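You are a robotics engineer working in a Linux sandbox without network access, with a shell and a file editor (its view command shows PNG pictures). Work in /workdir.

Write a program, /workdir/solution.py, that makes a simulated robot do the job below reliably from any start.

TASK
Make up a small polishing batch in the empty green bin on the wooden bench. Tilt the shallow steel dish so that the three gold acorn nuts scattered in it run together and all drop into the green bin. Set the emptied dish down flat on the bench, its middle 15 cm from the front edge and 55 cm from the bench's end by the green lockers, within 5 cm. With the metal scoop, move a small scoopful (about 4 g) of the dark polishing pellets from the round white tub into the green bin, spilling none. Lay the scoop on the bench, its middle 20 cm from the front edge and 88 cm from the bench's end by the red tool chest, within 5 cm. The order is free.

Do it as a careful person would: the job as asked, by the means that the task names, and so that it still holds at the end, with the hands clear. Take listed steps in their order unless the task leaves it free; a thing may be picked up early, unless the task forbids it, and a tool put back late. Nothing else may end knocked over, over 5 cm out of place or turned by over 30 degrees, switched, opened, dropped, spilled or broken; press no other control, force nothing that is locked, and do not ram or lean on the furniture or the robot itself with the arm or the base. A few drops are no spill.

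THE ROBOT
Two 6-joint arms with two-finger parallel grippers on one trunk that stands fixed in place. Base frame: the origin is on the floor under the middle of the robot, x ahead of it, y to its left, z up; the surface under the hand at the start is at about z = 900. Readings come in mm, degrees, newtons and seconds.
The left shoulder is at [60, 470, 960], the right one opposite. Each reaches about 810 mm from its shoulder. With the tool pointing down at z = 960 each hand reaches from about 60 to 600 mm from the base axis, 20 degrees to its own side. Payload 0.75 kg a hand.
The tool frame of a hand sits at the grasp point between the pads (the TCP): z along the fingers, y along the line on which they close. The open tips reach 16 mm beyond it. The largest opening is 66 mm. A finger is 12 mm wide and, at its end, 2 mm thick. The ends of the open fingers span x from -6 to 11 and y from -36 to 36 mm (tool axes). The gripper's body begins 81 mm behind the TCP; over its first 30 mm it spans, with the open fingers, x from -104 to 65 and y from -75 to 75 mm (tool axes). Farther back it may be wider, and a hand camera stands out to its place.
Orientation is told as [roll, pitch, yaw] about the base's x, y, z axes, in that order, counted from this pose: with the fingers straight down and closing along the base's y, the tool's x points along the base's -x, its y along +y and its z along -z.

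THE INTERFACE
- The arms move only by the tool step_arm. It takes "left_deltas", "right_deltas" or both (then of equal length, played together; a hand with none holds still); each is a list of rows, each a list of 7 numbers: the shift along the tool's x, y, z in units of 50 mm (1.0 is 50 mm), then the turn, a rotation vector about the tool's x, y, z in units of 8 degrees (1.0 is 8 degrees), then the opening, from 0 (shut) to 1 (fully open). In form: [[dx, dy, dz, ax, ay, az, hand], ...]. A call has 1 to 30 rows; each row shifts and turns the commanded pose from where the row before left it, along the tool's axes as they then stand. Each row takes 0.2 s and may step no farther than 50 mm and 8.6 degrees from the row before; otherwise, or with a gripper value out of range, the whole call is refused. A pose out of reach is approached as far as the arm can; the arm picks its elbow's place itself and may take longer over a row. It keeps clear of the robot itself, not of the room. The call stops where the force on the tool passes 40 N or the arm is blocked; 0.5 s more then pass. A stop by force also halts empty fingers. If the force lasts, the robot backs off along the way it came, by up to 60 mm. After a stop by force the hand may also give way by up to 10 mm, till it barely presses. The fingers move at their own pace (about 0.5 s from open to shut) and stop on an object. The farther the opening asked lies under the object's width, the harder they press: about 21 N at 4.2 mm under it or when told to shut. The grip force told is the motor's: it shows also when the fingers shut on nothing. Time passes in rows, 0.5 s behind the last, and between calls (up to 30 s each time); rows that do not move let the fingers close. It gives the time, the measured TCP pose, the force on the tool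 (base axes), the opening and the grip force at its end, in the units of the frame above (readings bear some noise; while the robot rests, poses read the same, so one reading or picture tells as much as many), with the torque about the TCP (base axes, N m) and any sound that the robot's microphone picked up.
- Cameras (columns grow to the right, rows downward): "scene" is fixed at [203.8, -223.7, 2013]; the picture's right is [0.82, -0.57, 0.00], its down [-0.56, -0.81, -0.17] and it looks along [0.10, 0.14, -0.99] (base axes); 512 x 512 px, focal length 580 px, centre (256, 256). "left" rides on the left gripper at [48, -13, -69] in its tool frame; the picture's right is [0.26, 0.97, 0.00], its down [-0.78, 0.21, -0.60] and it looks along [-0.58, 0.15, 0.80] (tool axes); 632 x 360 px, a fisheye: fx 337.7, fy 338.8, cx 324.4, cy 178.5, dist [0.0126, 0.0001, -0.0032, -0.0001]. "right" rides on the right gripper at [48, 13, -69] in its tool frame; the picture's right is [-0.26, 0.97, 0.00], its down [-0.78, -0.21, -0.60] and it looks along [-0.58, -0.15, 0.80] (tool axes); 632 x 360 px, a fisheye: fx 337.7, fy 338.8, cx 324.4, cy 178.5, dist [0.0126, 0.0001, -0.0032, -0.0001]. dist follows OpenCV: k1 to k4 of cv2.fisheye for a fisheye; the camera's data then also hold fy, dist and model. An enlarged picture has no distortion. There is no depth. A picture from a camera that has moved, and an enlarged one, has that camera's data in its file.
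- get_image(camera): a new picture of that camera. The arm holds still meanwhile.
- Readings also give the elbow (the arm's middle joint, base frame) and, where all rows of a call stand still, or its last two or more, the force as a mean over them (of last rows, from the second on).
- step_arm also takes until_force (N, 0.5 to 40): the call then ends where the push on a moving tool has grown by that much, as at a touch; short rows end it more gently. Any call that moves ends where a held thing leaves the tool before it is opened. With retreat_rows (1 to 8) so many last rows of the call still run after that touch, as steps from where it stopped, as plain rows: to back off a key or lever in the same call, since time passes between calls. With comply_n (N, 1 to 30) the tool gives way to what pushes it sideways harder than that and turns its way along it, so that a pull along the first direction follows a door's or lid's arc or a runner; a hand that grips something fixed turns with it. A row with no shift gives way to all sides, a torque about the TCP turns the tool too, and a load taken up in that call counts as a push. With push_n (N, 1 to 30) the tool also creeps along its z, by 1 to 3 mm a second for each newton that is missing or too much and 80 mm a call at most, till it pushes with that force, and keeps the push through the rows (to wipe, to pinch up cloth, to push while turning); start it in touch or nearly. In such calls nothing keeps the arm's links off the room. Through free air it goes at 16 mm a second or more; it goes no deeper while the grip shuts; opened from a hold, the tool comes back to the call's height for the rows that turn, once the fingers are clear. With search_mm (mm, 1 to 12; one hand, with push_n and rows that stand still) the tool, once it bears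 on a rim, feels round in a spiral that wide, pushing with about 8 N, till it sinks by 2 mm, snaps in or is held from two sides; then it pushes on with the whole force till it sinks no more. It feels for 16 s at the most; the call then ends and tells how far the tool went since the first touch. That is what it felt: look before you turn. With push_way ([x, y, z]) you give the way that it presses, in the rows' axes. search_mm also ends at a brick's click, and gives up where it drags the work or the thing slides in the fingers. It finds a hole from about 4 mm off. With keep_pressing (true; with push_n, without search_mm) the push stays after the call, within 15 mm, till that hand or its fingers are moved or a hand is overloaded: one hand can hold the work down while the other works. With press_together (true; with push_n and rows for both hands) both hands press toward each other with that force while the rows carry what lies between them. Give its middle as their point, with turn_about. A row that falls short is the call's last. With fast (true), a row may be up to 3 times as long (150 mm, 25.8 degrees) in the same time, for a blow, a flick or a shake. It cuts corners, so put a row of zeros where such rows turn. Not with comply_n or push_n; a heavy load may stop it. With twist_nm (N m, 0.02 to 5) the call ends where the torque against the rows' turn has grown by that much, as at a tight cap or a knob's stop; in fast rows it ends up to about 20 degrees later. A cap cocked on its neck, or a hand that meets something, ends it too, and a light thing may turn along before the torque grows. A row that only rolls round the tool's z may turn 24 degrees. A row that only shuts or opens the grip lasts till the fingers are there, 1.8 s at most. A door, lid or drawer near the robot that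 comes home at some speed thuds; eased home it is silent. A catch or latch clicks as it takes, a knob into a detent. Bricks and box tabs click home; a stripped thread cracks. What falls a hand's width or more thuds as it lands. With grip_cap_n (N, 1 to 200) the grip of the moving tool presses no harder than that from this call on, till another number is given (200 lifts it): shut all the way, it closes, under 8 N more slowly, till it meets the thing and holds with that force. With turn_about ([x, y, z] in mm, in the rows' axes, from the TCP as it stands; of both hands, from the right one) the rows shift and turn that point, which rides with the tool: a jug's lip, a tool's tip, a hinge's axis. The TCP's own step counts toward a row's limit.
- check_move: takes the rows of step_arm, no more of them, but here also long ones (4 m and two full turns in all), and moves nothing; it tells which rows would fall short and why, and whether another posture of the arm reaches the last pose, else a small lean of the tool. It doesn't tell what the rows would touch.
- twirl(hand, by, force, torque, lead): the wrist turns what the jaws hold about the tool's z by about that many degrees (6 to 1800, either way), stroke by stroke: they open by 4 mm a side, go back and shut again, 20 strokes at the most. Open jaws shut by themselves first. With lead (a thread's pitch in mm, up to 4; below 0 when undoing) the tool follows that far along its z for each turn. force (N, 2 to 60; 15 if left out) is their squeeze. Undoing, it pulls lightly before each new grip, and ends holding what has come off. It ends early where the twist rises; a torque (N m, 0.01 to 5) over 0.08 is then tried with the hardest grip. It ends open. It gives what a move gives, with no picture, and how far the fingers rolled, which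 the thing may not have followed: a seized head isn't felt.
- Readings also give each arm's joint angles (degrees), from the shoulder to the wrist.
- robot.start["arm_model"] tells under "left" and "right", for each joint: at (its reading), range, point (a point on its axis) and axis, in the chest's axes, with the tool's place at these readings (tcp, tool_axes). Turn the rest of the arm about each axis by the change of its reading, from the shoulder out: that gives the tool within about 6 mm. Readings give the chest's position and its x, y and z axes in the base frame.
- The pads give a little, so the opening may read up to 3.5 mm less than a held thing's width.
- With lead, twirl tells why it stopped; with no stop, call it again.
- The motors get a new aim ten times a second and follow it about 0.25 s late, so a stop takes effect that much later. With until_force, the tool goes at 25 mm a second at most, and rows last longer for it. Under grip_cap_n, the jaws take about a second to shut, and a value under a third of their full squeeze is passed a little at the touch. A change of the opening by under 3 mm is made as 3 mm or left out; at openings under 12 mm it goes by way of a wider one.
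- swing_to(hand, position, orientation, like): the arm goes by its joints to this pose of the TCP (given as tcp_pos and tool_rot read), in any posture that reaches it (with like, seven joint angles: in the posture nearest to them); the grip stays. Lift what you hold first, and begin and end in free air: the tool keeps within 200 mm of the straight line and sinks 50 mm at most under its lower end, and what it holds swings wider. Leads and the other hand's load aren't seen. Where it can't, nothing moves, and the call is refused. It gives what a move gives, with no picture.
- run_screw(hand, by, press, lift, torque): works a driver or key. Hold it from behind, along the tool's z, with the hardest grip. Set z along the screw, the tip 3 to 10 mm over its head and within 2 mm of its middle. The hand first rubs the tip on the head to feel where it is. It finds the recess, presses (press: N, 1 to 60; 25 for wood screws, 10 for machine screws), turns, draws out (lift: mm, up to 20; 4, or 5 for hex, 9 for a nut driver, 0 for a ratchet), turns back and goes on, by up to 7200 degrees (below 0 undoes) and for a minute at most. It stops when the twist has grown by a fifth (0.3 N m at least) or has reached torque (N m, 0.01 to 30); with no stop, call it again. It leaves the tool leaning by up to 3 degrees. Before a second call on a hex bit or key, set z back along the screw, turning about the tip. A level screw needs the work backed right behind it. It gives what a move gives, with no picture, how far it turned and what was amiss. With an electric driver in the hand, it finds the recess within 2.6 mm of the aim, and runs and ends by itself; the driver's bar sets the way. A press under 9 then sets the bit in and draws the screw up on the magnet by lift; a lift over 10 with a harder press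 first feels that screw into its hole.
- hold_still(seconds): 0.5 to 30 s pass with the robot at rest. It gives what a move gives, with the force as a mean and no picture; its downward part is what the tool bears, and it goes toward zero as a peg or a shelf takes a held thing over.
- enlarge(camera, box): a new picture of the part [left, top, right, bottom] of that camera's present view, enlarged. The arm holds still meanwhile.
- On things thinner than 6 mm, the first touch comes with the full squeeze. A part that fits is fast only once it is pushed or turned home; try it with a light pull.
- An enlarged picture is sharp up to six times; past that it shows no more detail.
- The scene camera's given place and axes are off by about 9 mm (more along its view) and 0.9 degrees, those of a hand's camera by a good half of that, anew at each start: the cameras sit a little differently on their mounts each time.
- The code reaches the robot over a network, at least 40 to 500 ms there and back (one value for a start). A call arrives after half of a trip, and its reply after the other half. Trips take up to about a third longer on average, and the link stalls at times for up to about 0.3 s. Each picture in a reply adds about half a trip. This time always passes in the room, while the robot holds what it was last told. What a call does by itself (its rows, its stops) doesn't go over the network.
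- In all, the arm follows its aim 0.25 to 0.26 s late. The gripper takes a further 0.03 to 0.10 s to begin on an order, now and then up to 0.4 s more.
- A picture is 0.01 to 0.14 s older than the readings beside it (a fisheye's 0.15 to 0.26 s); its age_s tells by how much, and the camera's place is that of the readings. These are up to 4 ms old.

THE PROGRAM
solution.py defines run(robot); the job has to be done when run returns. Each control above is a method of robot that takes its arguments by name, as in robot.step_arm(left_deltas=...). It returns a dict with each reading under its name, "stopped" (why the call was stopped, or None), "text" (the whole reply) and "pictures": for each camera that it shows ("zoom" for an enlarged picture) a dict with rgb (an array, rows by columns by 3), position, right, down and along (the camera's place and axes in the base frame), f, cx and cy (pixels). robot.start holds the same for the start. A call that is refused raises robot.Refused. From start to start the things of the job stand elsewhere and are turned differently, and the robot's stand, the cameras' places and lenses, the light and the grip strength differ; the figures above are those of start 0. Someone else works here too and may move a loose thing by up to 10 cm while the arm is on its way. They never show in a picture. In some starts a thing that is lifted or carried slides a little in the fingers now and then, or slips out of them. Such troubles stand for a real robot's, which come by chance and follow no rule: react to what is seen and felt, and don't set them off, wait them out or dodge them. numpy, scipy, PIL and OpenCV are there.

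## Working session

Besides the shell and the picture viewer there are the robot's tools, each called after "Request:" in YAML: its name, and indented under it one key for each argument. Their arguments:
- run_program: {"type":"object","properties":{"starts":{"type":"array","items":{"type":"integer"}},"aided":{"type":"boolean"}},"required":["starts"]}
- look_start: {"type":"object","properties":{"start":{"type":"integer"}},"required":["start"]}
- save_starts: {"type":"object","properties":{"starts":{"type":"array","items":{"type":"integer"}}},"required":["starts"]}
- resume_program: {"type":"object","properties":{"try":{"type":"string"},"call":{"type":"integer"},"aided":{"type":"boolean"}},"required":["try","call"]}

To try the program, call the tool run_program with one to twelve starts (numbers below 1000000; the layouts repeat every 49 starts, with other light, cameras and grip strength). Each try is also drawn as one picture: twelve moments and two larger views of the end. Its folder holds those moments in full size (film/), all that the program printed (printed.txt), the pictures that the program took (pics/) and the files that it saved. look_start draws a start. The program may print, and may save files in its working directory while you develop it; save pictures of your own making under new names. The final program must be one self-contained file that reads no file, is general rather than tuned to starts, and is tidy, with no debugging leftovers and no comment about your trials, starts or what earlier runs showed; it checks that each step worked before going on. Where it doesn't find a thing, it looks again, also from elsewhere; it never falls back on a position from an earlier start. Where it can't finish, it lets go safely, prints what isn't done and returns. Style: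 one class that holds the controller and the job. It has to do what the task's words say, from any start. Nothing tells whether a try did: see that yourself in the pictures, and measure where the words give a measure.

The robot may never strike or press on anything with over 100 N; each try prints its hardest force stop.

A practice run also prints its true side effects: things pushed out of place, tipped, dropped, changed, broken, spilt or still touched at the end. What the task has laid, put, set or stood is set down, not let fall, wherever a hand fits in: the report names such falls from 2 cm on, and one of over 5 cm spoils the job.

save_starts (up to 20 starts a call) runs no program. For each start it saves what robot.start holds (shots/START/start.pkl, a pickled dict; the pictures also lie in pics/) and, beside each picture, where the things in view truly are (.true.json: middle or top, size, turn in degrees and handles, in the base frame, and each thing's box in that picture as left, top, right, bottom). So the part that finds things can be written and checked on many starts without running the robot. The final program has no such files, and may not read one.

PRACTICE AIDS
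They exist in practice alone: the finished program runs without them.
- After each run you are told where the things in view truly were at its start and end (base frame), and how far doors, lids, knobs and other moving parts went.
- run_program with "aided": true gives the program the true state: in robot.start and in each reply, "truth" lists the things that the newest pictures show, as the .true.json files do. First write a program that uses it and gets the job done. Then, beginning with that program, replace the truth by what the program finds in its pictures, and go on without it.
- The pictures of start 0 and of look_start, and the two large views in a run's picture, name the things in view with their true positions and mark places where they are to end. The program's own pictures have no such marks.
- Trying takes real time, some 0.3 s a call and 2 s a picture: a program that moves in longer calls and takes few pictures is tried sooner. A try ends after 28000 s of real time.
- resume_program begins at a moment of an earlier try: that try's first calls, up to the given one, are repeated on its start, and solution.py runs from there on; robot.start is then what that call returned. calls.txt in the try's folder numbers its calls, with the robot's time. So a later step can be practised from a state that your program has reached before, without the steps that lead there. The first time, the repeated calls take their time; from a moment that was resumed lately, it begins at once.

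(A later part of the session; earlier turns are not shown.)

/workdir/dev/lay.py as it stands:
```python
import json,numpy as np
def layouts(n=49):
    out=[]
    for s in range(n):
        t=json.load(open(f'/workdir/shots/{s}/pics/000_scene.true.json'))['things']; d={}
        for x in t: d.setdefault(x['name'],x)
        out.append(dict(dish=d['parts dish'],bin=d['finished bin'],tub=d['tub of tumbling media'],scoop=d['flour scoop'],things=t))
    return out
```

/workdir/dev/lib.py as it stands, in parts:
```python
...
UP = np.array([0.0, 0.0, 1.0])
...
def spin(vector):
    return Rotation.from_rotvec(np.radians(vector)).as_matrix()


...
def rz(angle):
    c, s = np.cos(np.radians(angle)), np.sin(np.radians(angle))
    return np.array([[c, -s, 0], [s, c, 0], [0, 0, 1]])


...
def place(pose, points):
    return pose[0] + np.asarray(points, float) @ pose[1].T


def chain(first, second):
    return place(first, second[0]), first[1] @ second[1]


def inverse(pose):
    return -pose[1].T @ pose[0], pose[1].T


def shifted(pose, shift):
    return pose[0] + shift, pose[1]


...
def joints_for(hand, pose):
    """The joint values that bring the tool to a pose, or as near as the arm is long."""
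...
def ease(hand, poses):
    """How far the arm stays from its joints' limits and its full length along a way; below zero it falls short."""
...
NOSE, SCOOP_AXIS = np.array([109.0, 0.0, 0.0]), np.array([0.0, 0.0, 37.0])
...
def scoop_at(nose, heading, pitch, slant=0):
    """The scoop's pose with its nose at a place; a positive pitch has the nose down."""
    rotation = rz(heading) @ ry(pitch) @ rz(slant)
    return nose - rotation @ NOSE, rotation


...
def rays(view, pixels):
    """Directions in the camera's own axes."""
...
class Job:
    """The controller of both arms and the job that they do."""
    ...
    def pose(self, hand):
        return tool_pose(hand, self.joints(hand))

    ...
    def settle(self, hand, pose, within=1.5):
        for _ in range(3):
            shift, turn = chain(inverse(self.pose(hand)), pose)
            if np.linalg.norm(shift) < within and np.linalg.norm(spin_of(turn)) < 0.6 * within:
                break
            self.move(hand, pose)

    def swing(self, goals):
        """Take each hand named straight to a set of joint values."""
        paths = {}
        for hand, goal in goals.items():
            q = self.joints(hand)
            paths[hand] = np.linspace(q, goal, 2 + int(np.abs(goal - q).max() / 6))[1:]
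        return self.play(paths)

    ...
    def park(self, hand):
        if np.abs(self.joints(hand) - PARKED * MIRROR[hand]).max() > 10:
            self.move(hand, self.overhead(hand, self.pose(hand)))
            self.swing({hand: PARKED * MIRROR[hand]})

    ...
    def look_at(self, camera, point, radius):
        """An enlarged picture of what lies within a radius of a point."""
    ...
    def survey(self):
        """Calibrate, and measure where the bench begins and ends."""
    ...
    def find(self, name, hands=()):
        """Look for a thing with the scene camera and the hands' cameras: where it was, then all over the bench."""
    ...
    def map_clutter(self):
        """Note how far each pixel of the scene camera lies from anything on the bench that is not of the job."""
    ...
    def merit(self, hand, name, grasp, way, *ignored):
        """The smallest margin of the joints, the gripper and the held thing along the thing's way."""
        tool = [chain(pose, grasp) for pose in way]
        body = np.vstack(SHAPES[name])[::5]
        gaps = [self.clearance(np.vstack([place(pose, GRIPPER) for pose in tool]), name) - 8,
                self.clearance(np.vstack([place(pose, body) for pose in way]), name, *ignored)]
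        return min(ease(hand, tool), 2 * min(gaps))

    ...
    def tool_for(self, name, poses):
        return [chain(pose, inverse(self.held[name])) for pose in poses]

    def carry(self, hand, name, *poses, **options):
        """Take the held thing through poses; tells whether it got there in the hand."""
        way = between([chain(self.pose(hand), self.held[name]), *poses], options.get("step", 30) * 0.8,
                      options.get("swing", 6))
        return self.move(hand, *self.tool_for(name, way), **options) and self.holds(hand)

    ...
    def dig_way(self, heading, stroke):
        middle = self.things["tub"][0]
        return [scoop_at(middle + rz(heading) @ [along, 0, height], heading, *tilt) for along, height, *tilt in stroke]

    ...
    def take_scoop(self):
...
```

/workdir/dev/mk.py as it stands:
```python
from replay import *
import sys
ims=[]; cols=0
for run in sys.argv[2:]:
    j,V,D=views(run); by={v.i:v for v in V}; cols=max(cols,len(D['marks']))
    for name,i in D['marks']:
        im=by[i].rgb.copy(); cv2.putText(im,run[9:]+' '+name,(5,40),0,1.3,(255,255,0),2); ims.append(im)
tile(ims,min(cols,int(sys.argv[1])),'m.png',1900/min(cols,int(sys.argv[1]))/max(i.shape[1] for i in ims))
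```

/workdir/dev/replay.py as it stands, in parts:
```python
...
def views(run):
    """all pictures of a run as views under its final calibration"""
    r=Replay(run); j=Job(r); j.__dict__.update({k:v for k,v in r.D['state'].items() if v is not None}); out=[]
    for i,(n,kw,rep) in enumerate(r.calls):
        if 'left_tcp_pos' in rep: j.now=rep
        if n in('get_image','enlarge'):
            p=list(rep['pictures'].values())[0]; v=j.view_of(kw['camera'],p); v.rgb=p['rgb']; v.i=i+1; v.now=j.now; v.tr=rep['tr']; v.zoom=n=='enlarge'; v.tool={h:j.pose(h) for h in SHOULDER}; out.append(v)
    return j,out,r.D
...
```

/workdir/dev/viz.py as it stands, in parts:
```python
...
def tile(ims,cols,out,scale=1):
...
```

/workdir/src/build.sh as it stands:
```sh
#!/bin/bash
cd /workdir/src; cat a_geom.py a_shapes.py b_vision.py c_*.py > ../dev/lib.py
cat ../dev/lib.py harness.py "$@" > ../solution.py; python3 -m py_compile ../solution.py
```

View /workdir/dev/m.png

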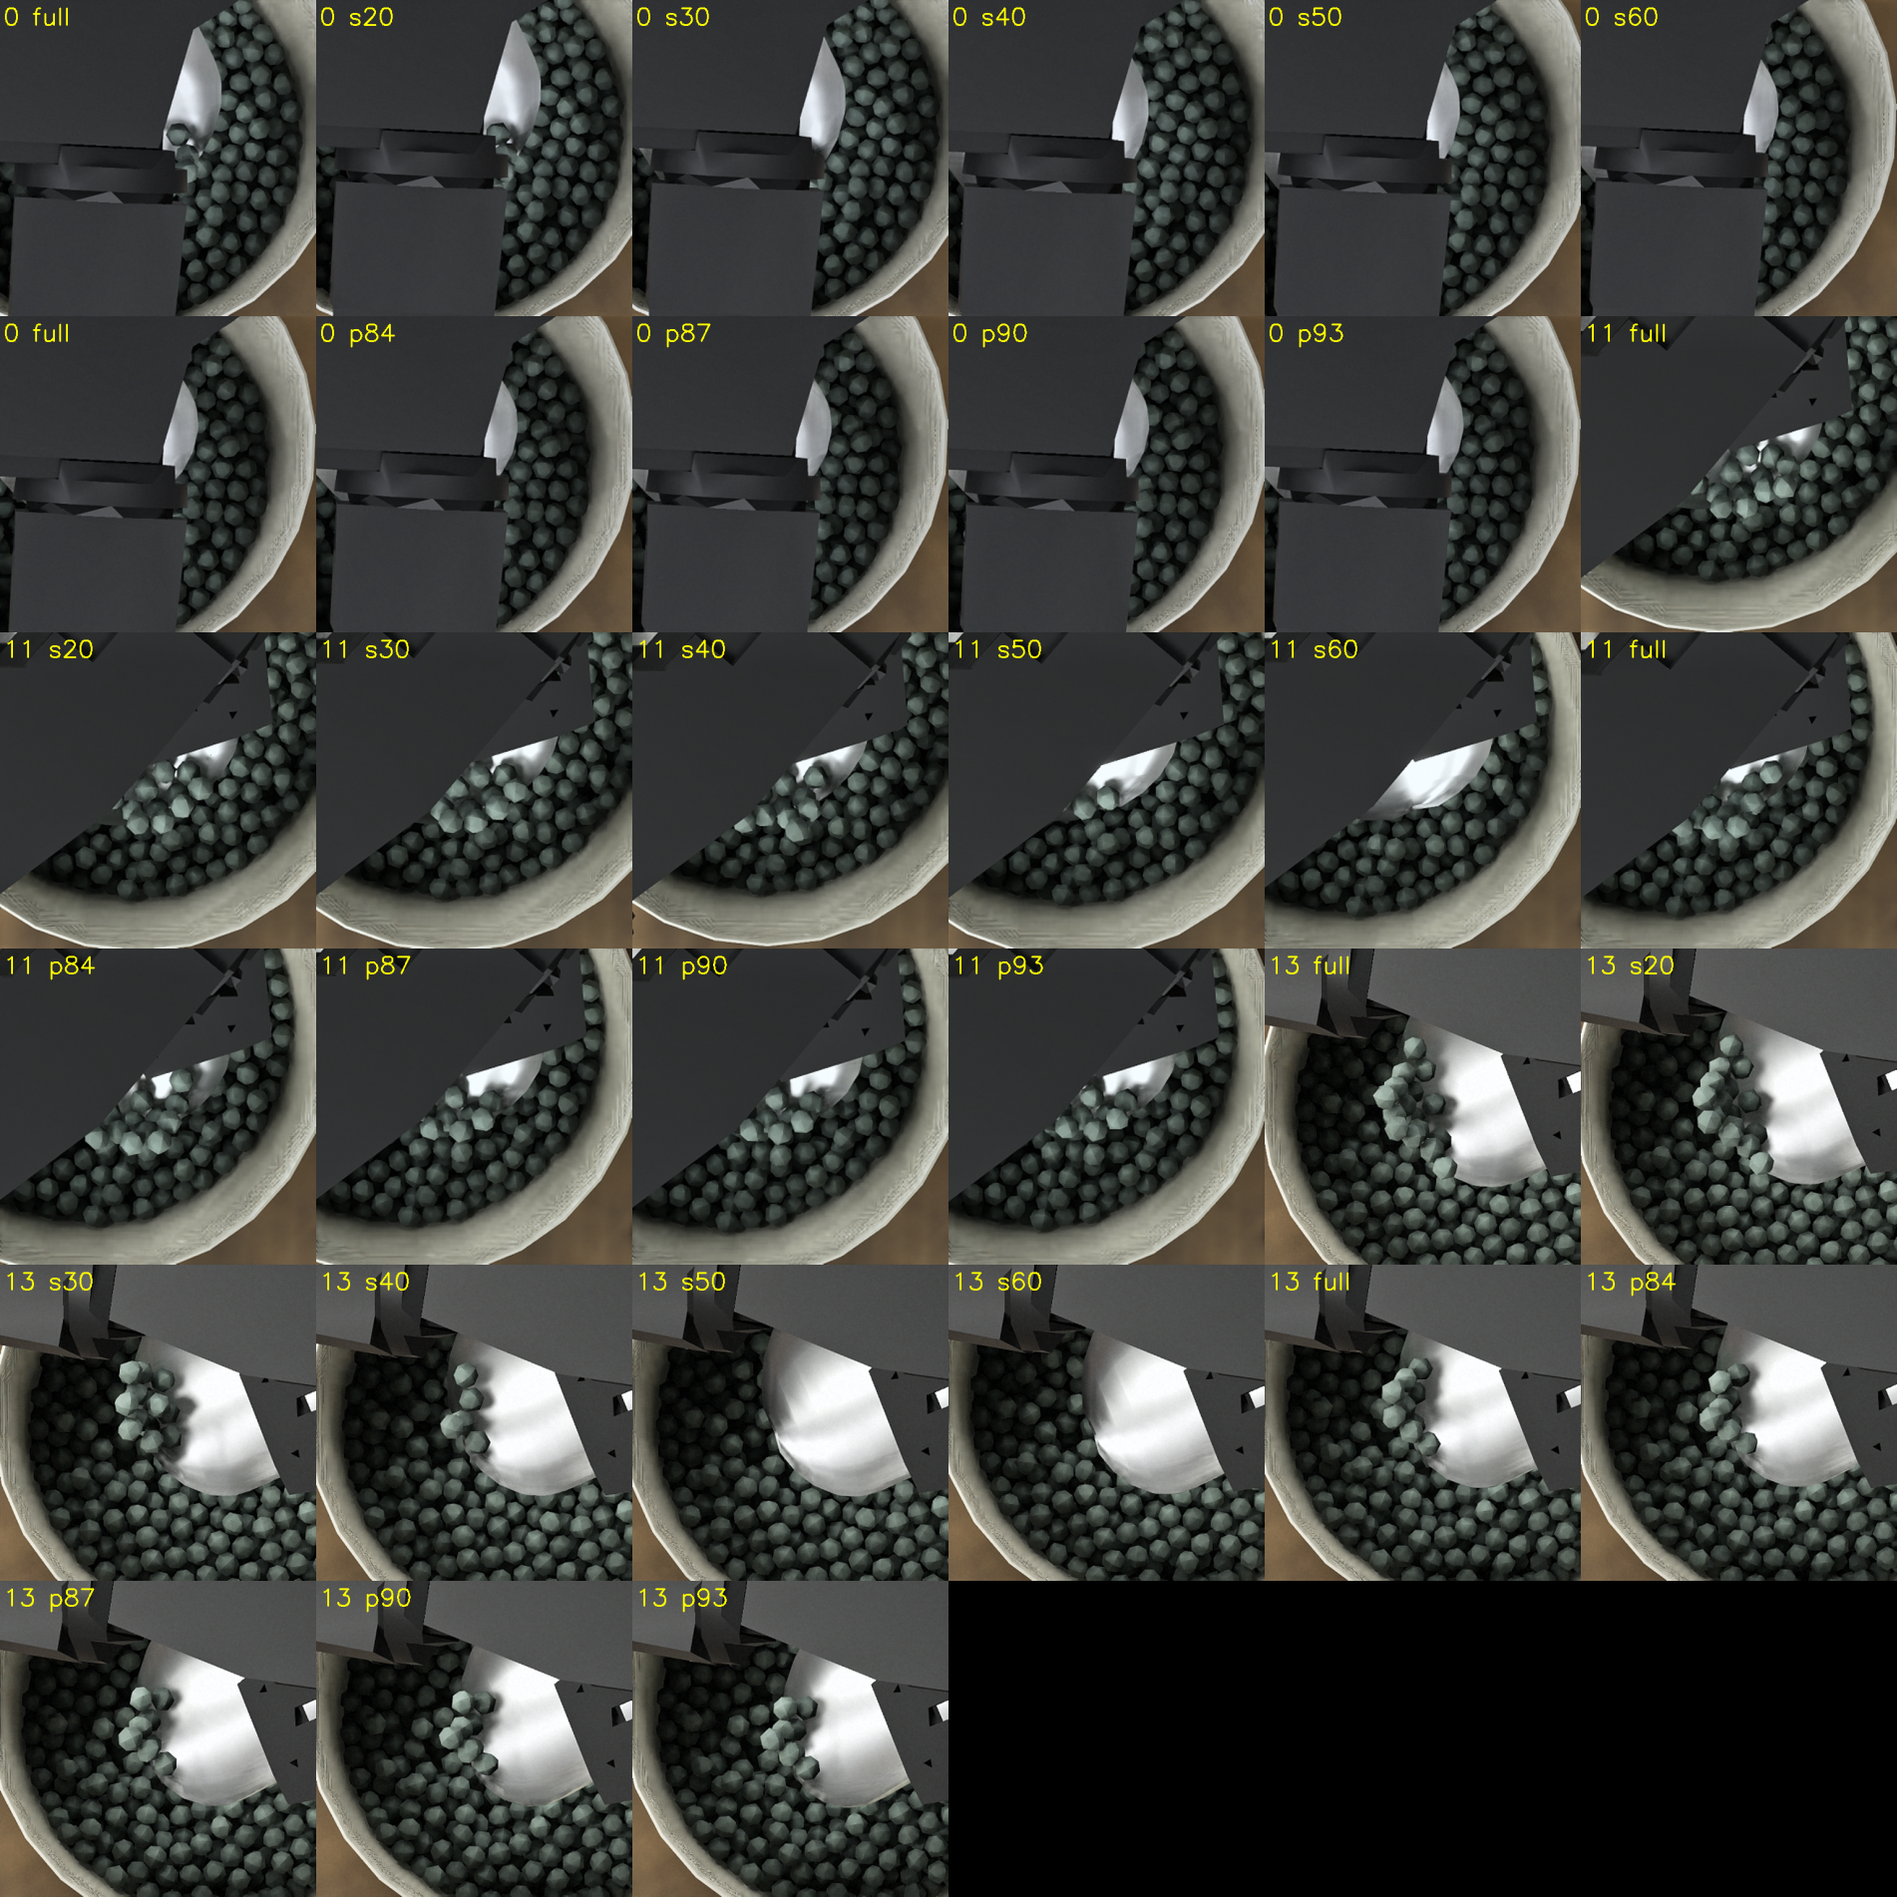

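```bash
cd /workdir/dev; cat r18.py; cat > r20.py <<'E'
from replay import *
import sys
for run in sys.argv[1:]:
    j,V,D=views(run); print(run); last=None; tub0=None
    for i,(n,kw,rep) in enumerate(D['calls']):
        if 'right_tcp_pos' in rep: j.now=rep
        tr=rep['tr']
        if 'tub of tumbling media' in tr:
            tub=np.array(tr['tub of tumbling media'][0]['centre'])
            if tub0 is None: tub0=tub; g=tub-40*UP-j.things['tub'][0]; print('gauge',g)
        if i>48 and n=='step_arm' and 'flour scoop' in tr:
            t=tr['flour scoop'][0]; e=chain(j.pose('right'),j.held['scoop'])
            print(i+1,(place(e,NOSE)-j.things['tub'][0]).round(),round(-np.degrees(np.arcsin(e[1][2,0]))),((np.array(t['handles'][0])-g-e[0])@e[1]).round(),((np.array(t['centre'])-g-e[0])@e[1]).round(),'tub',(tub-tub0)[:2],rep['right_width'])
E
python3 r20.py 022_start0 | head -48
```

```text
from replay import *
import sys
for run in sys.argv[1:]:
    j,V,D=views(run); last=None; out=[]
    for i,(name,kw,rep) in enumerate(D['calls']):
        if name!='step_arm' or 'flour scoop' not in rep['tr'] or not 0<=rep['right_width']<5: continue
        j.now=rep; t=rep['tr']['flour scoop'][0]; e=chain(j.pose('right'),j.held['scoop']); x=(np.array(t['handles'][0])-e[0])@e[1]
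        out.append(f"{i+1}:{x.round().astype(int)}w{rep['right_width']}F{rep['right_grip_force']:.0f}p{-np.degrees(np.arcsin(e[1][2,0])):.0f}")
    print(run,' '.join(out))
022_start0
gauge [3.8 1.3 0. ]
50 [ 143. -215.   15.] 0 [-67.  -1.  26.] [-2.  0. 21.] tub [0. 0.] 1.9
51 [ 141. -214.  132.] 1 [-67.  -1.  25.] [-2.  1. 21.] tub [0. 0.] 1.9
52 [  2.  -3. 119.] 44 [-67.  -3.  26.] [-1. -2. 22.] tub [0. 0.] 1.9
54 [-2. 20. 45.] 78 [-67.  -3.  25.] [-1. -1. 21.] tub [0. 0.] 1.9
55 [-0. 21. 11.] 79 [-67.  -2.  25.] [-2. -1. 22.] tub [0. 0.] 1.9
56 [-0. -8.  9.] 78 [-67.  -3.  25.] [-2. -1. 21.] tub [0. 0.] 1.9
57 [  0. -15.  57.] 43 [-67.  -4.  25.] [-1. -2. 20.] tub [0. 0.] 1.9
58 [  1. -34.  92.] 12 [-66.  -4.  24.] [-1. -2. 20.] tub [0. 0.] 1.9
60 [  1. -11.  54.] 45 [-67.  -4.  25.] [-2. -1. 21.] tub [0. 0.] 1.9
61 [-1.  1. 56.] 62 [-67.  -3.  25.] [-2. -1. 22.] tub [0. 0.] 1.9
62 [ 0. -1. 59.] 70 [-68.  -3.  25.] [-2. -1. 21.] tub [0. 0.] 1.9
63 [ -0. -34.  90.] 12 [-67.  -4.  25.] [-0. -2. 21.] tub [0. 0.] 1.9
65 [  1. -12.  55.] 44 [-67.  -4.  25.] [-2. -2. 20.] tub [0. 0.] 1.9
66 [-2.  1. 59.] 55 [-68.  -8.  22.] [-2. -6. 18.] tub [0. 0.] 2.2
67 [ 1. -0. 56.] 70 [-67.  -8.  21.] [-1. -6. 17.] tub [0. 0.] 1.9
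68 [ -0. -35.  92.] 12 [-66. -10.  21.] [-0. -7. 17.] tub [0. 0.] 1.9
70 [  3. -11.  53.] 45 [-67.  -9.  21.] [-2. -7. 17.] tub [0. 0.] 1.9
71 [-3.  2. 59.] 46 [-67. -11.  19.] [-3. -9. 15.] tub [0. 0.] 1.9
72 [-0. -1. 55.] 70 [-67. -11.  17.] [ -2. -10.  13.] tub [0. 0.] 1.9
73 [  1. -34.  92.] 12 [-66. -13.  16.] [ -1. -10.  12.] tub [0. 0.] 1.9
75 [  1. -11.  54.] 45 [-66. -12.  17.] [ -2. -10.  13.] tub [0. 0.] 1.9
76 [ 2.  1. 68.] 36 [-67. -14.  11.] [-2. -9.  9.] tub [-8.  1.] 2.2
77 [-4. -3. 48.] 69 [-67. -13.  10.] [ -2. -11.   7.] tub [-10.   1.] 1.9
78 [  1. -32.  90.] 12 [-66. -14.  11.] [ -1. -12.   6.] tub [-10.   1.] 1.9
80 [  2. -11.  54.] 45 [-67. -14.  11.] [ -1. -11.   7.] tub [-10.   1.] 1.9
81 [ 1.  4. 78.] 27 [-66. -13.   7.] [-1. -5.  5.] tub [-13.   3.] 2.9
82 [-6. -4. 38.] 68 [-66. -11.   5.] [-1. -9.  4.] tub [-13.   3.] 1.9
83 [  0. -35.  92.] 12 [-67. -13.   7.] [ -1. -10.   4.] tub [-13.   3.] 1.9
85 [  3. -11.  53.] 45 [-67. -11.   8.] [-2. -8.  3.] tub [-13.   3.] 1.9
86 [-3. 21. 49.] 78 [-67.  -9.   1.] [-2. -7. -1.] tub [-13.   3.] 1.9
87 [ 1. 20. 45.] 78 [-67. -10.   1.] [-2. -7. -0.] tub [-13.   3.] 1.9
88 [-3. 21. 14.] 78 [-66. -10.   1.] [-2. -7. -1.] tub [-13.   3.] 1.9
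89 [-1. -8.  9.] 78 [-69.  -9.   8.] [-5. -6. -4.] tub [-13.   3.] 2.2
90 [  1. -13.  59.] 44 [-67. -12.   5.] [-2. -9.  0.] tub [-13.   3.] 1.9
91 [  2. -33.  90.] 12 [-66. -12.   4.] [-1. -9. -1.] tub [-13.   3.] 1.9
93 [  1. -11.  55.] 44 [-68. -12.   5.] [-2. -8. -1.] tub [-13.   3.] 1.9
94 [-3.  0. 58.] 75 [-67. -11.   3.] [-1. -8.  0.] tub [-13.   3.] 1.9
95 [ 0. -0. 56.] 84 [-67. -11.   3.] [-2. -8.  0.] tub [-13.   3.] 1.9
96 [  0. -34.  92.] 12 [-66. -12.   4.] [-1. -9. -1.] tub [-13.   3.] 1.9
98 [  1. -12.  55.] 44 [-67. -12.   4.] [-2. -9. -1.] tub [-13.   3.] 1.9
99 [-2.  2. 57.] 76 [-67. -11.   3.] [-1. -8.  0.] tub [-13.   3.] 1.9
100 [-0.  1. 57.] 87 [-67. -10.   2.] [-2. -8. -0.] tub [-13.   3.] 1.9
101 [  1. -36.  91.] 12 [-66. -12.   4.] [-1. -9. -2.] tub [-13.   3.] 1.9
103 [  0. -10.  55.] 44 [-67. -12.   4.] [-2. -8. -1.] tub [-13.   3.] 1.9
104 [-2. -1. 56.] 75 [-67. -11.   3.] [-2. -7. -1.] tub [-13.   3.] 1.9
105 [ 1.  1. 59.] 89 [-67. -10.   3.] [-2. -8. -1.] tub [-13.   3.] 1.9
```

```bash
cd /workdir/dev; python3 - <<'E'
import json,numpy as np
np.set_printoptions(precision=2,suppress=True,linewidth=200)
P=[];A=[];F=[]
for s in range(60):
    d=json.load(open(f'/workdir/shots/{s}/pics/000_scene.json')); P.append(d['position']); A.append(d['right']); F.append(d['f'])
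P=np.array(P); print(P.min(0),P.max(0),min(F),max(F)); print(P[:24].round().tolist())
from lay import layouts
L=layouts()
r=np.array([[*l['bin']['centre'][:2],l['bin']['yaw'],*(np.array(l['tub']['centre'])-l['bin']['centre'])[:2],*(np.array(l['dish']['centre'])-l['bin']['centre'])[:2]] for l in L])
print(r.min(0),r.max(0)); print(np.sort(r[:,2]%180))
E
```

```text
[ -59.2 -368.9 1968.4] [ 695.8  347.2 2132.6] 406.3 703.4
[[204.0, -224.0, 2013.0], [667.0, 76.0, 2058.0], [438.0, 228.0, 2058.0], [368.0, -169.0, 2076.0], [351.0, -110.0, 2036.0], [243.0, -102.0, 2077.0], [695.0, 118.0, 2016.0], [425.0, 163.0, 2031.0], [220.0, -127.0, 2114.0], [614.0, 14.0, 2032.0], [595.0, -80.0, 2044.0], [290.0, -112.0, 2122.0], [190.0, -100.0, 2028.0], [436.0, -198.0, 2080.0], [643.0, -159.0, 2094.0], [628.0, -205.0, 2076.0], [342.0, 160.0, 2121.0], [569.0, -147.0, 2023.0], [546.0, 13.0, 2026.0], [483.0, 113.0, 2102.0], [301.0, 230.0, 2072.0], [41.0, 140.0, 2038.0], [107.0, 113.0, 2100.0], [51.0, 153.0, 2070.0]]
[ 299.  -39.  -96.  -92. -200.  -29.  145.] [ 493.  103.  109.   77. -153.   73.  189.]
[ 84.  84.  85.  85.  86.  86.  88.  88.  88.  89.  89.  90.  90.  90.  90.  90.  90.  90.  90.  90.  90.  90.  90.  90.  90.  90.  90.  90.  90.  90.  90.  90.  91.  92.  93.  93.  94.  94.  95.
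  95.  95.  96.  98.  98. 102. 103. 103. 103. 109.]
```

```bash
cd /workdir/src; cat > x7.py <<'E'
Job.sides=(-1,)
def vantage(j,hand,point,camera):
    mount=j.wide[hand].given; ray=mount[1]@rays(j.wide[hand],[324,85]); sight=(point-camera)/np.linalg.norm(point-camera)
    base=Rotation.align_vectors([sight],[ray])[0].as_matrix()
    poses=[(camera-R@mount[0],R) for R in (spin(sight*a)@base for a in range(0,360,20))]
    return max(poses,key=lambda p:ease(hand,[p]))
def prepare(j):
    j.survey()
    for name in('tub','bin','dish','scoop'): j.find(name)
    j.map_clutter(); j.refit=lambda *a:True; j.take_scoop(); h='right'
    s=chain(j.pose(h),j.held['scoop']); j.home=s
    j.carry(h,'scoop',shifted(s,120*UP)); g=inverse(j.held['scoop'])
    m,hd=max((j.merit(h,'scoop',g,j.dig_way(a,[(-20,110,60),(-25,6,78),(20,6,78),(28,16,45),(10,110,65),(0,70,105)]),'tub'),a) for a in range(-180,180,10))
    j.find('tub'); j.find('bin')
    j.swing({h:joints_for(h,j.tool_for('scoop',j.dig_way(hd,[(0,120,55)]))[0])})
    return hd
def experiment(j):
    hd=prepare(j); h='right'; way=lambda *s:j.dig_way(hd,s); go=lambda *s,**k:j.carry(h,'scoop',*way(*s),**k); g=inverse(j.held['scoop'])
    def dig():
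        go((-25,45,78)); j.settle(h,j.tool_for('scoop',way((-25,45,78)))[0],2); go((-25,6,78),step=8); go((20,6,78),step=8); go((26,8,55),(28,16,45),(10,60,45),step=8,swing=3); go((0,60,74),swing=2); go((0,105,65),swing=3)
    def mark(n,cam,p,r): j.marks.append((n,len(j.robot.calls)+1)); j.look_at(cam,p,r)
    b=j.things['bin'][0]; at=lambda a,z,p:scoop_at(b+rz(a)@[-5,0,z],a,p)
    m,bh=max((j.merit(h,'scoop',g,[at(a,105,65),at(a,62,75),at(a,62,104)],'bin'),a) for a in range(-180,180,10)); print(hd,bh,round(m))
    dig()
    v=vantage(j,'left',b,b+rz(115)@[150,0,290]); j.swing({'left':joints_for('left',v)})
    j.carry(h,'scoop',at(bh,105,65),step=20,swing=4); j.carry(h,'scoop',at(bh,62,74),step=15,swing=3)
    for p in range(76,106,2):
        j.carry(h,'scoop',at(bh,62,p),swing=1); e=chain(j.pose(h),j.held['scoop']); mark('%.1f'%(90-np.degrees(np.arctan2(e[1][2,2],-e[1][2,0]))),'left',b,75)
    j.carry(h,'scoop',at(bh,105,65)); go((0,110,60)); dig()
    n=j.home[0]*[1,1,0]+[0,0,900]; at=lambda a,z,p:scoop_at(n+[0,0,z],a,p)
    m,bh=max((j.merit(h,'scoop',g,[at(a,105,65),at(a,40,75),at(a,40,100)]),a) for a in range(-180,180,10)); print(bh,round(m))
    j.carry(h,'scoop',at(bh,105,65),step=20,swing=4); j.carry(h,'scoop',at(bh,40,75),at(bh,40,101),step=15,swing=2); j.carry(h,'scoop',at(bh,130,65)); go((0,130,60))
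    j.swing({'left':joints_for('left',vantage(j,'left',b,b+rz(115)@[30,0,270]))}); mark('top','left',b,75); j.park('left')
    mark('bench','scene',n,130)
E
./build.sh x7.py
```

```text
(no output)
```

Request:
run_program:
  starts: [0,9,7]
  aided: true

```text
start 0: the program ran to its end; ended at 188 s after 118 calls; force stops 2, the hardest at 40 N; side effects: spilled 9 ml or g; spilled 9 ml, and the words allow no drop; media scoop is still touched; something was spilt; picture: runs/023_start0/film.png
truly, at the start (base frame, mm): parts dish middle [370.0, 200.0, 912.0], turned 0.0 degrees; finished bin middle [370.0, 30.0, 930.0], turned 90.0 degrees; tarnished acorn nut middle [340.0, 220.0, 919.0], turned 0.0 degrees; tarnished acorn nut middle [370.0, 175.0, 919.0], turned 0.0 degrees; tarnished acorn nut middle [400.0, 220.0, 919.0], turned 0.0 degrees; main bench top top [630.0, -200.0, 900.0], turned -90.0 degrees; flour scoop middle [361.0, -332.0, 921.0], turned 177.0 degrees; tub of tumbling media middle [330.0, -127.0, 940.0], turned 92.0 degrees; idle screw middle [549.0, -350.0, 970.0], turned to 0.0 degrees (shut 0.0, open 180.0); carburettor top middle [600.0, -350.0, 1025.0], turned -90.0 degrees; new spark plug middle [590.0, 460.0, 944.0], turned 0.0 degrees; used spark plug middle [590.0, 420.0, 944.0], turned 0.0 degrees; horn fuse middle [600.0, -514.0, 937.0], turned -90.0 degrees; choke knob middle [628.0, -388.0, 998.0], slid to -0.0 (shut 0.0, open 15.0); sooty spark plug middle [590.0, 380.0, 944.0], turned 0.0 degrees; lamp fuse middle [600.0, -560.0, 937.0], turned -90.0 degrees
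truly, at the end (base frame, mm): parts dish middle [370.0, 200.0, 912.0], turned 0.0 degrees; finished bin middle [370.0, 30.0, 930.0], turned 90.0 degrees; tarnished acorn nut middle [340.0, 220.0, 919.0], turned 0.0 degrees; tarnished acorn nut middle [370.0, 175.0, 919.0], turned 0.0 degrees; tarnished acorn nut middle [400.0, 220.0, 919.0], turned 0.0 degrees; main bench top top [630.0, -200.0, 900.0], turned -90.0 degrees; flour scoop middle [384.0, -113.0, 1126.0], turned 10.0 degrees; tub of tumbling media middle [330.0, -127.0, 940.0], turned 92.0 degrees; fitted spark plug middle [600.0, -65.0, 1001.0], turned -90.0 degrees; cylinder head middle [588.0, -100.0, 947.0], turned -90.0 degrees; idle screw middle [549.0, -350.0, 970.0], turned to 0.0 degrees (shut 0.0, open 180.0); carburettor top middle [600.0, -350.0, 1025.0], turned -90.0 degrees; flat lamp battery middle [590.0, 130.0, 911.0], turned -90.0 degrees; carburettor middle [606.0, -350.0, 957.0], turned -90.0 degrees; fuse drawer middle [390.0, 44.0, 767.0], slid to 0.0 (shut 0.0, open 304.0); choke knob middle [628.0, -388.0, 998.0], slid to -0.0 (shut 0.0, open 15.0)
truly, parts that move: idle screw turns from 0 (shut) to 180 (open) degrees: 0 at the start, 0 to 0 on the way, 0 at the end; choke knob slides from 0 (shut) to 15 (open) mm: -0 at the start, -0 to -0 on the way, -0 at the end; remote button slides from 0 (shut) to 5 (open) mm: -0 at the start, -0 to -0 on the way, -0 at the end; relay drawer slides from 0 (shut) to 304 (open) mm: 0 at the start, 0 to 0 on the way, 0 at the end; bearing drawer slides from 0 (shut) to 304 (open) mm: 0 at the start, 0 to 0 on the way, 0 at the end; fuse drawer slides from 0 (shut) to 304 (open) mm: 0 at the start, 0 to 0 on the way, 0 at the end; voltage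 dial turns from 0 (shut) to 180 (open) degrees: 0 at the start, 0 to 0 on the way, 0 at the end; supply switch turns from 0 (shut) to 50 (open) degrees: -0 at the start, -0 to -0 on the way, -0 at the end
-170 -160 41
STOP 68 stopped in row 10 (right hand): the force on the tool passed its limit at 40 N (the readin
STOP 100 stopped in row 7 (right hand): the force on the tool passed its limit at 40 N (the reading
160 23

start 9: the program ran to its end; ended at 152 s after 116 calls; force stops 0; side effects: spilled 11 ml or g; spilled 11 ml, and the words allow no drop; media scoop is still touched; something was spilt; picture: runs/023_start9/film.png
truly, at the start (base frame, mm): parts dish middle [470.0, 200.0, 912.0], turned 0.0 degrees; finished bin middle [430.0, 33.0, 930.0], turned -82.0 degrees; tarnished acorn nut middle [440.0, 220.0, 919.0], turned 0.0 degrees; tarnished acorn nut middle [470.0, 175.0, 919.0], turned 0.0 degrees; tarnished acorn nut middle [500.0, 220.0, 919.0], turned 0.0 degrees; main bench top top [730.0, -200.0, 900.0], turned -90.0 degrees; flour scoop middle [521.0, -349.0, 921.0], turned -32.0 degrees; tub of tumbling media middle [448.0, -153.0, 940.0], turned 95.0 degrees; idle screw middle [649.0, -350.0, 970.0], turned to 0.0 degrees (shut 0.0, open 180.0); bearing drawer middle [490.0, -444.0, 767.0], slid to 0.0 (shut 0.0, open 304.0); relay drawer middle [490.0, 533.0, 767.0], slid to 0.0 (shut 0.0, open 304.0); carburettor top middle [700.0, -350.0, 1025.0], turned -90.0 degrees; new spark plug middle [690.0, 460.0, 944.0], turned 0.0 degrees; used spark plug middle [690.0, 420.0, 944.0], turned 0.0 degrees
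truly, at the end (base frame, mm): parts dish middle [470.0, 200.0, 912.0], turned 0.0 degrees; finished bin middle [430.0, 33.0, 930.0], turned -82.0 degrees; tarnished acorn nut middle [440.0, 220.0, 919.0], turned 0.0 degrees; tarnished acorn nut middle [470.0, 175.0, 919.0], turned 0.0 degrees; tarnished acorn nut middle [500.0, 220.0, 919.0], turned 0.0 degrees; main bench top top [730.0, -200.0, 900.0], turned -90.0 degrees; flour scoop middle [488.0, -161.0, 1130.0], turned -10.0 degrees; tub of tumbling media middle [448.0, -153.0, 940.0], turned 95.0 degrees; fitted spark plug middle [700.0, -65.0, 1001.0], turned -90.0 degrees; cylinder head middle [688.0, -100.0, 947.0], turned -90.0 degrees; idle screw middle [649.0, -350.0, 970.0], turned to 0.0 degrees (shut 0.0, open 180.0); carburettor top middle [700.0, -350.0, 1025.0], turned -90.0 degrees; carburettor middle [706.0, -350.0, 957.0], turned -90.0 degrees; choke knob middle [728.0, -388.0, 998.0], slid to -0.0 (shut 0.0, open 15.0); voltage dial middle [852.0, -115.0, 960.0], turned to 0.0 degrees (shut 0.0, open 180.0); flat lamp battery middle [690.0, 130.0, 911.0], turned -90.0 degrees
truly, parts that move: idle screw turns from 0 (shut) to 180 (open) degrees: 0 at the start, 0 to 0 on the way, 0 at the end; bearing drawer slides from 0 (shut) to 304 (open) mm: 0 at the start, 0 to 0 on the way, 0 at the end; relay drawer slides from 0 (shut) to 304 (open) mm: 0 at the start, 0 to 0 on the way, 0 at the end; choke knob slides from 0 (shut) to 15 (open) mm: -0 at the start, -0 to -0 on the way, -0 at the end; fuse drawer slides from 0 (shut) to 304 (open) mm: 0 at the start, 0 to 0 on the way, 0 at the end; voltage dial turns from 0 (shut) to 180 (open) degrees: 0 at the start, 0 to 0 on the way, 0 at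 the end; supply switch turns from 0 (shut) to 50 (open) degrees: -0 at the start, -0 to -0 on the way, -0 at the end
170 -160 29
160 33

start 7: the program ran to its end; ended at 201 s after 117 calls; force stops 0; side effects: spilled 6 ml or g; spilled 6 ml, and the words allow no drop; media scoop is still touched; something was spilt; picture: runs/023_start7/film.png
truly, at the start (base frame, mm): parts dish middle [420.0, 200.0, 912.0], turned 0.0 degrees; finished bin middle [420.0, 30.0, 930.0], turned 90.0 degrees; tarnished acorn nut middle [390.0, 220.0, 919.0], turned 0.0 degrees; tarnished acorn nut middle [420.0, 175.0, 919.0], turned 0.0 degrees; tarnished acorn nut middle [450.0, 220.0, 919.0], turned 0.0 degrees; main bench top top [680.0, -200.0, 900.0], turned -90.0 degrees; flour scoop middle [374.0, -342.0, 921.0], turned -141.0 degrees; tub of tumbling media middle [349.0, -127.0, 940.0], turned -88.0 degrees; idle screw middle [599.0, -350.0, 970.0], turned to 0.0 degrees (shut 0.0, open 180.0); carburettor top middle [650.0, -350.0, 1025.0], turned -90.0 degrees; new spark plug middle [640.0, 460.0, 944.0], turned 0.0 degrees; used spark plug middle [640.0, 420.0, 944.0], turned 0.0 degrees; sooty spark plug middle [640.0, 380.0, 944.0], turned 0.0 degrees; horn fuse middle [650.0, -514.0, 937.0], turned -90.0 degrees; bearing drawer middle [440.0, -444.0, 767.0], slid to 0.0 (shut 0.0, open 304.0); choke knob middle [678.0, -388.0, 998.0], slid to -0.0 (shut 0.0, open 15.0)
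truly, at the end (base frame, mm): parts dish middle [420.0, 200.0, 912.0], turned 0.0 degrees; finished bin middle [420.0, 30.0, 930.0], turned 90.0 degrees; tarnished acorn nut middle [390.0, 220.0, 919.0], turned 0.0 degrees; tarnished acorn nut middle [420.0, 175.0, 919.0], turned 0.0 degrees; tarnished acorn nut middle [450.0, 220.0, 919.0], turned 0.0 degrees; main bench top top [680.0, -200.0, 900.0], turned -90.0 degrees; flour scoop middle [408.0, -117.0, 1122.0], turned 9.0 degrees; tub of tumbling media middle [349.0, -127.0, 940.0], turned -87.0 degrees; fitted spark plug middle [650.0, -65.0, 1001.0], turned -90.0 degrees; cylinder head middle [638.0, -100.0, 947.0], turned -90.0 degrees; idle screw middle [599.0, -350.0, 970.0], turned to 0.0 degrees (shut 0.0, open 180.0); carburettor top middle [650.0, -350.0, 1025.0], turned -90.0 degrees; fuse drawer middle [440.0, 44.0, 767.0], slid to 0.0 (shut 0.0, open 304.0); flat lamp battery middle [640.0, 130.0, 911.0], turned -90.0 degrees; carburettor middle [656.0, -350.0, 957.0], turned -90.0 degrees; choke knob middle [678.0, -388.0, 998.0], slid to -0.0 (shut 0.0, open 15.0)
truly, parts that move: idle screw turns from 0 (shut) to 180 (open) degrees: 0 at the start, 0 to 0 on the way, 0 at the end; bearing drawer slides from 0 (shut) to 304 (open) mm: 0 at the start, 0 to 0 on the way, 0 at the end; choke knob slides from 0 (shut) to 15 (open) mm: -0 at the start, -0 to -0 on the way, -0 at the end; relay drawer slides from 0 (shut) to 304 (open) mm: 0 at the start, 0 to 0 on the way, 0 at the end; fuse drawer slides from 0 (shut) to 304 (open) mm: 0 at the start, 0 to 0 on the way, 0 at the end; supply switch turns from 0 (shut) to 50 (open) degrees: -0 at the start, -0 to -0 on the way, -0 at the end;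 voltage dial turns from 0 (shut) to 180 (open) degrees: 0 at the start, 0 to 0 on the way, 0 at the end
-170 -170 9
160 23
```

```bash
cd /workdir/dev; python3 mk.py 9 023_start0 023_start9 023_start7
```

```text
(no output)
```

View /workdir/dev/m.png

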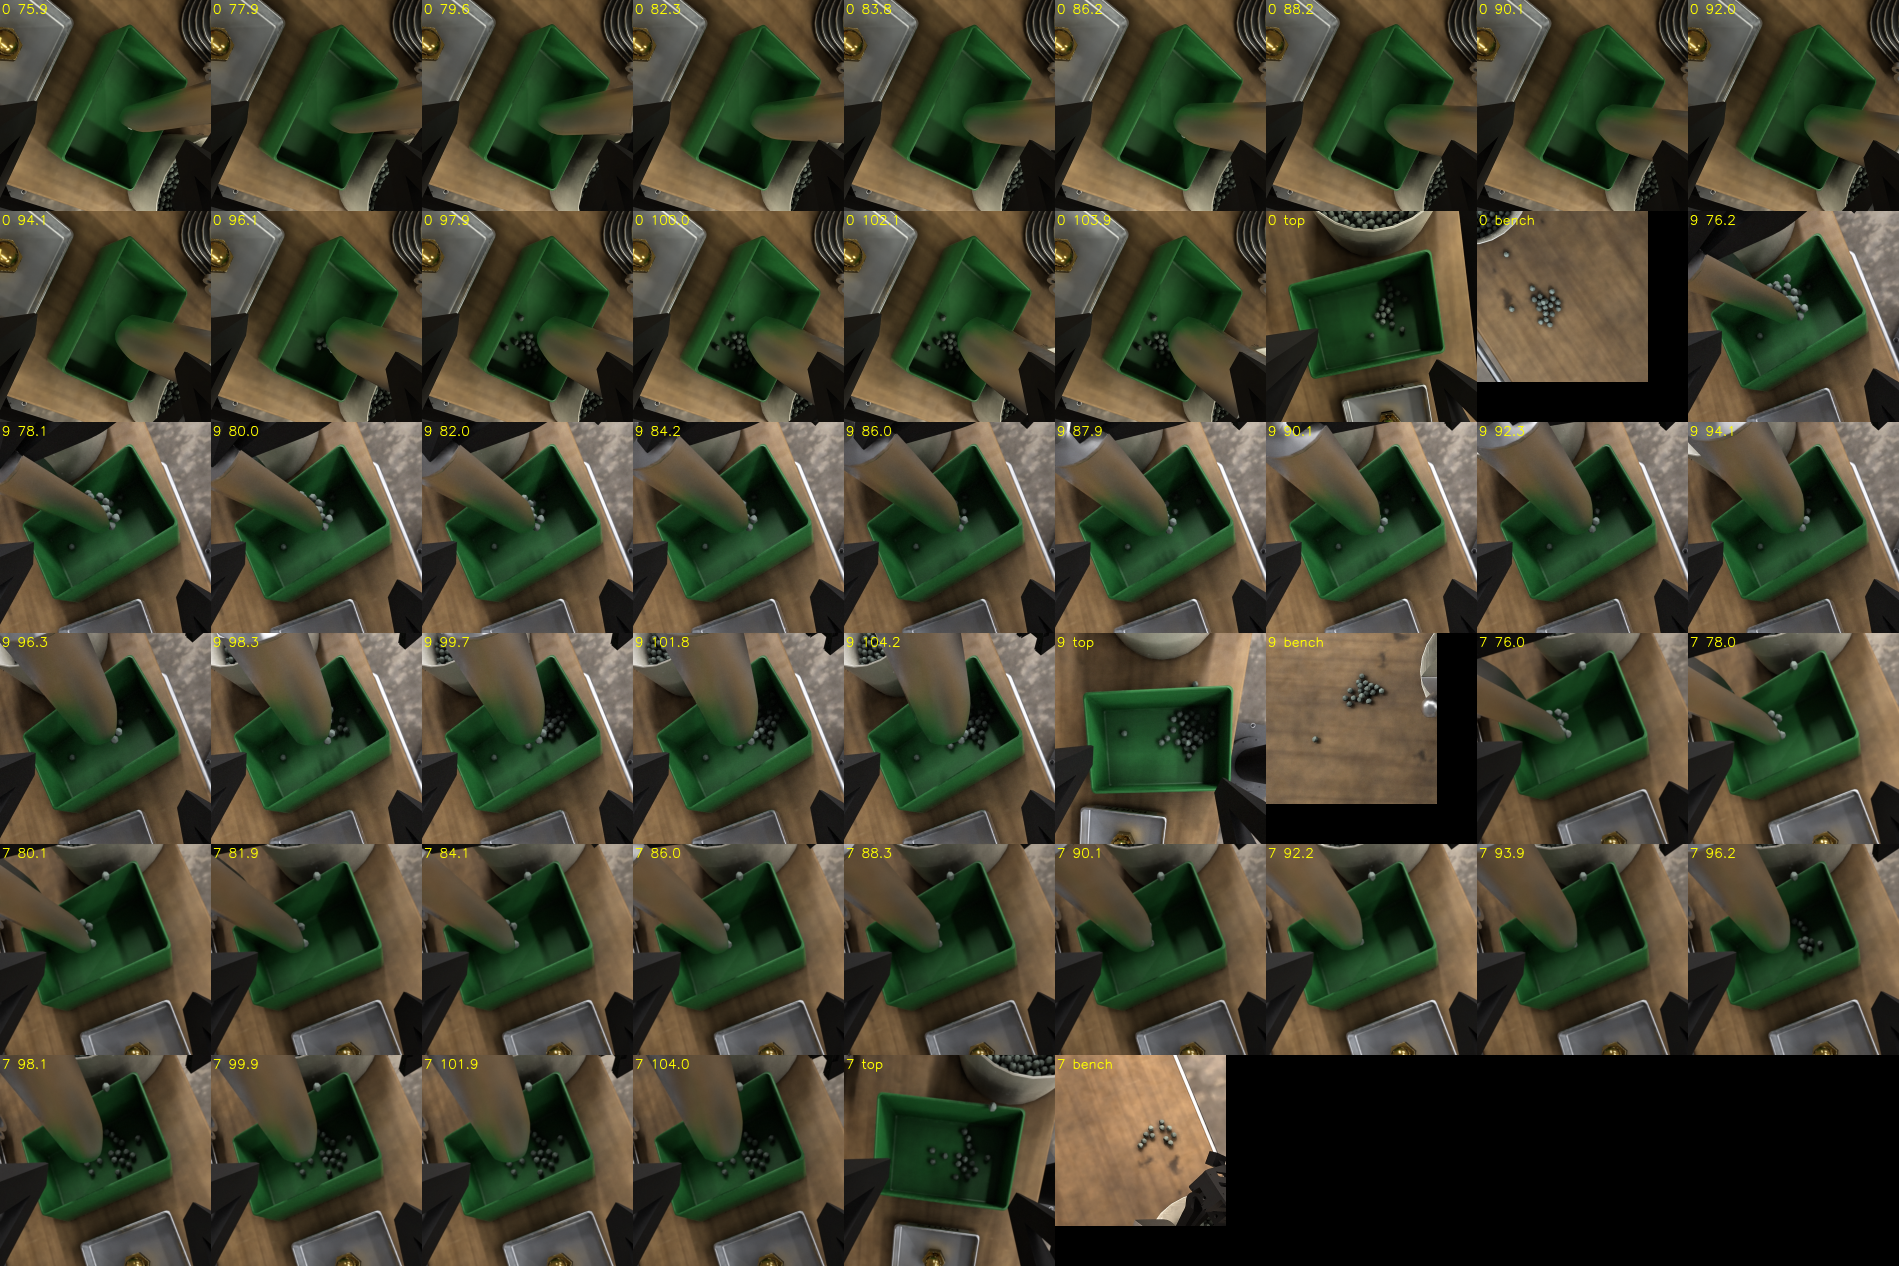

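```bash
cd /workdir/dev; cat > r21.py <<'E'
from replay import *
ims=[];ims2=[]
for run,c in(('023_start0',(200,270)),('023_start9',(290,200)),('023_start7',(310,245))):
    j,V,D=views(run); by={v.i:v for v in V}; m=dict(D['marks'])
    im=by[m['bench']].rgb; ims.append(cv2.resize(im[c[1]-105:c[1]+105,c[0]-105:c[0]+105],(632,632),interpolation=cv2.INTER_CUBIC)); ims2.append(np.uint8(255*(by[m['top']].rgb/255)**.6))
    for i,(n,kw,rep) in enumerate(D['calls']):
        if rep.get('stopped'): print(run,i+1,rep['stopped'],rep['right_contact_force'],rep['right_joint angles'],D['calls'][i-1][2].get('right_joint angles'))
tile(ims+ims2,3,'m.png')
E
python3 r21.py
```

```text
023_start0 68 stopped in row 10 (right hand): the force on the tool passed its limit at 40 N (the readings are from after the stop) (hand on the other arm); the commanded pose is now the measured one [5.5, 14.5, 6.1] [70.4, 18.4, 0.0, 71.7, -61.7, 56.6, -16.5] [72.3, -0.6, 0.0, 97.3, -66.9, 61.0, -5.2]
023_start0 100 stopped in row 7 (right hand): the force on the tool passed its limit at 40 N (the readings are from after the stop) (hand on the other arm); the commanded pose is now the measured one [3.5, 12.3, 5.6] [72.3, 28.2, 0.0, 58.1, -58.5, 57.0, -26.8] None
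```

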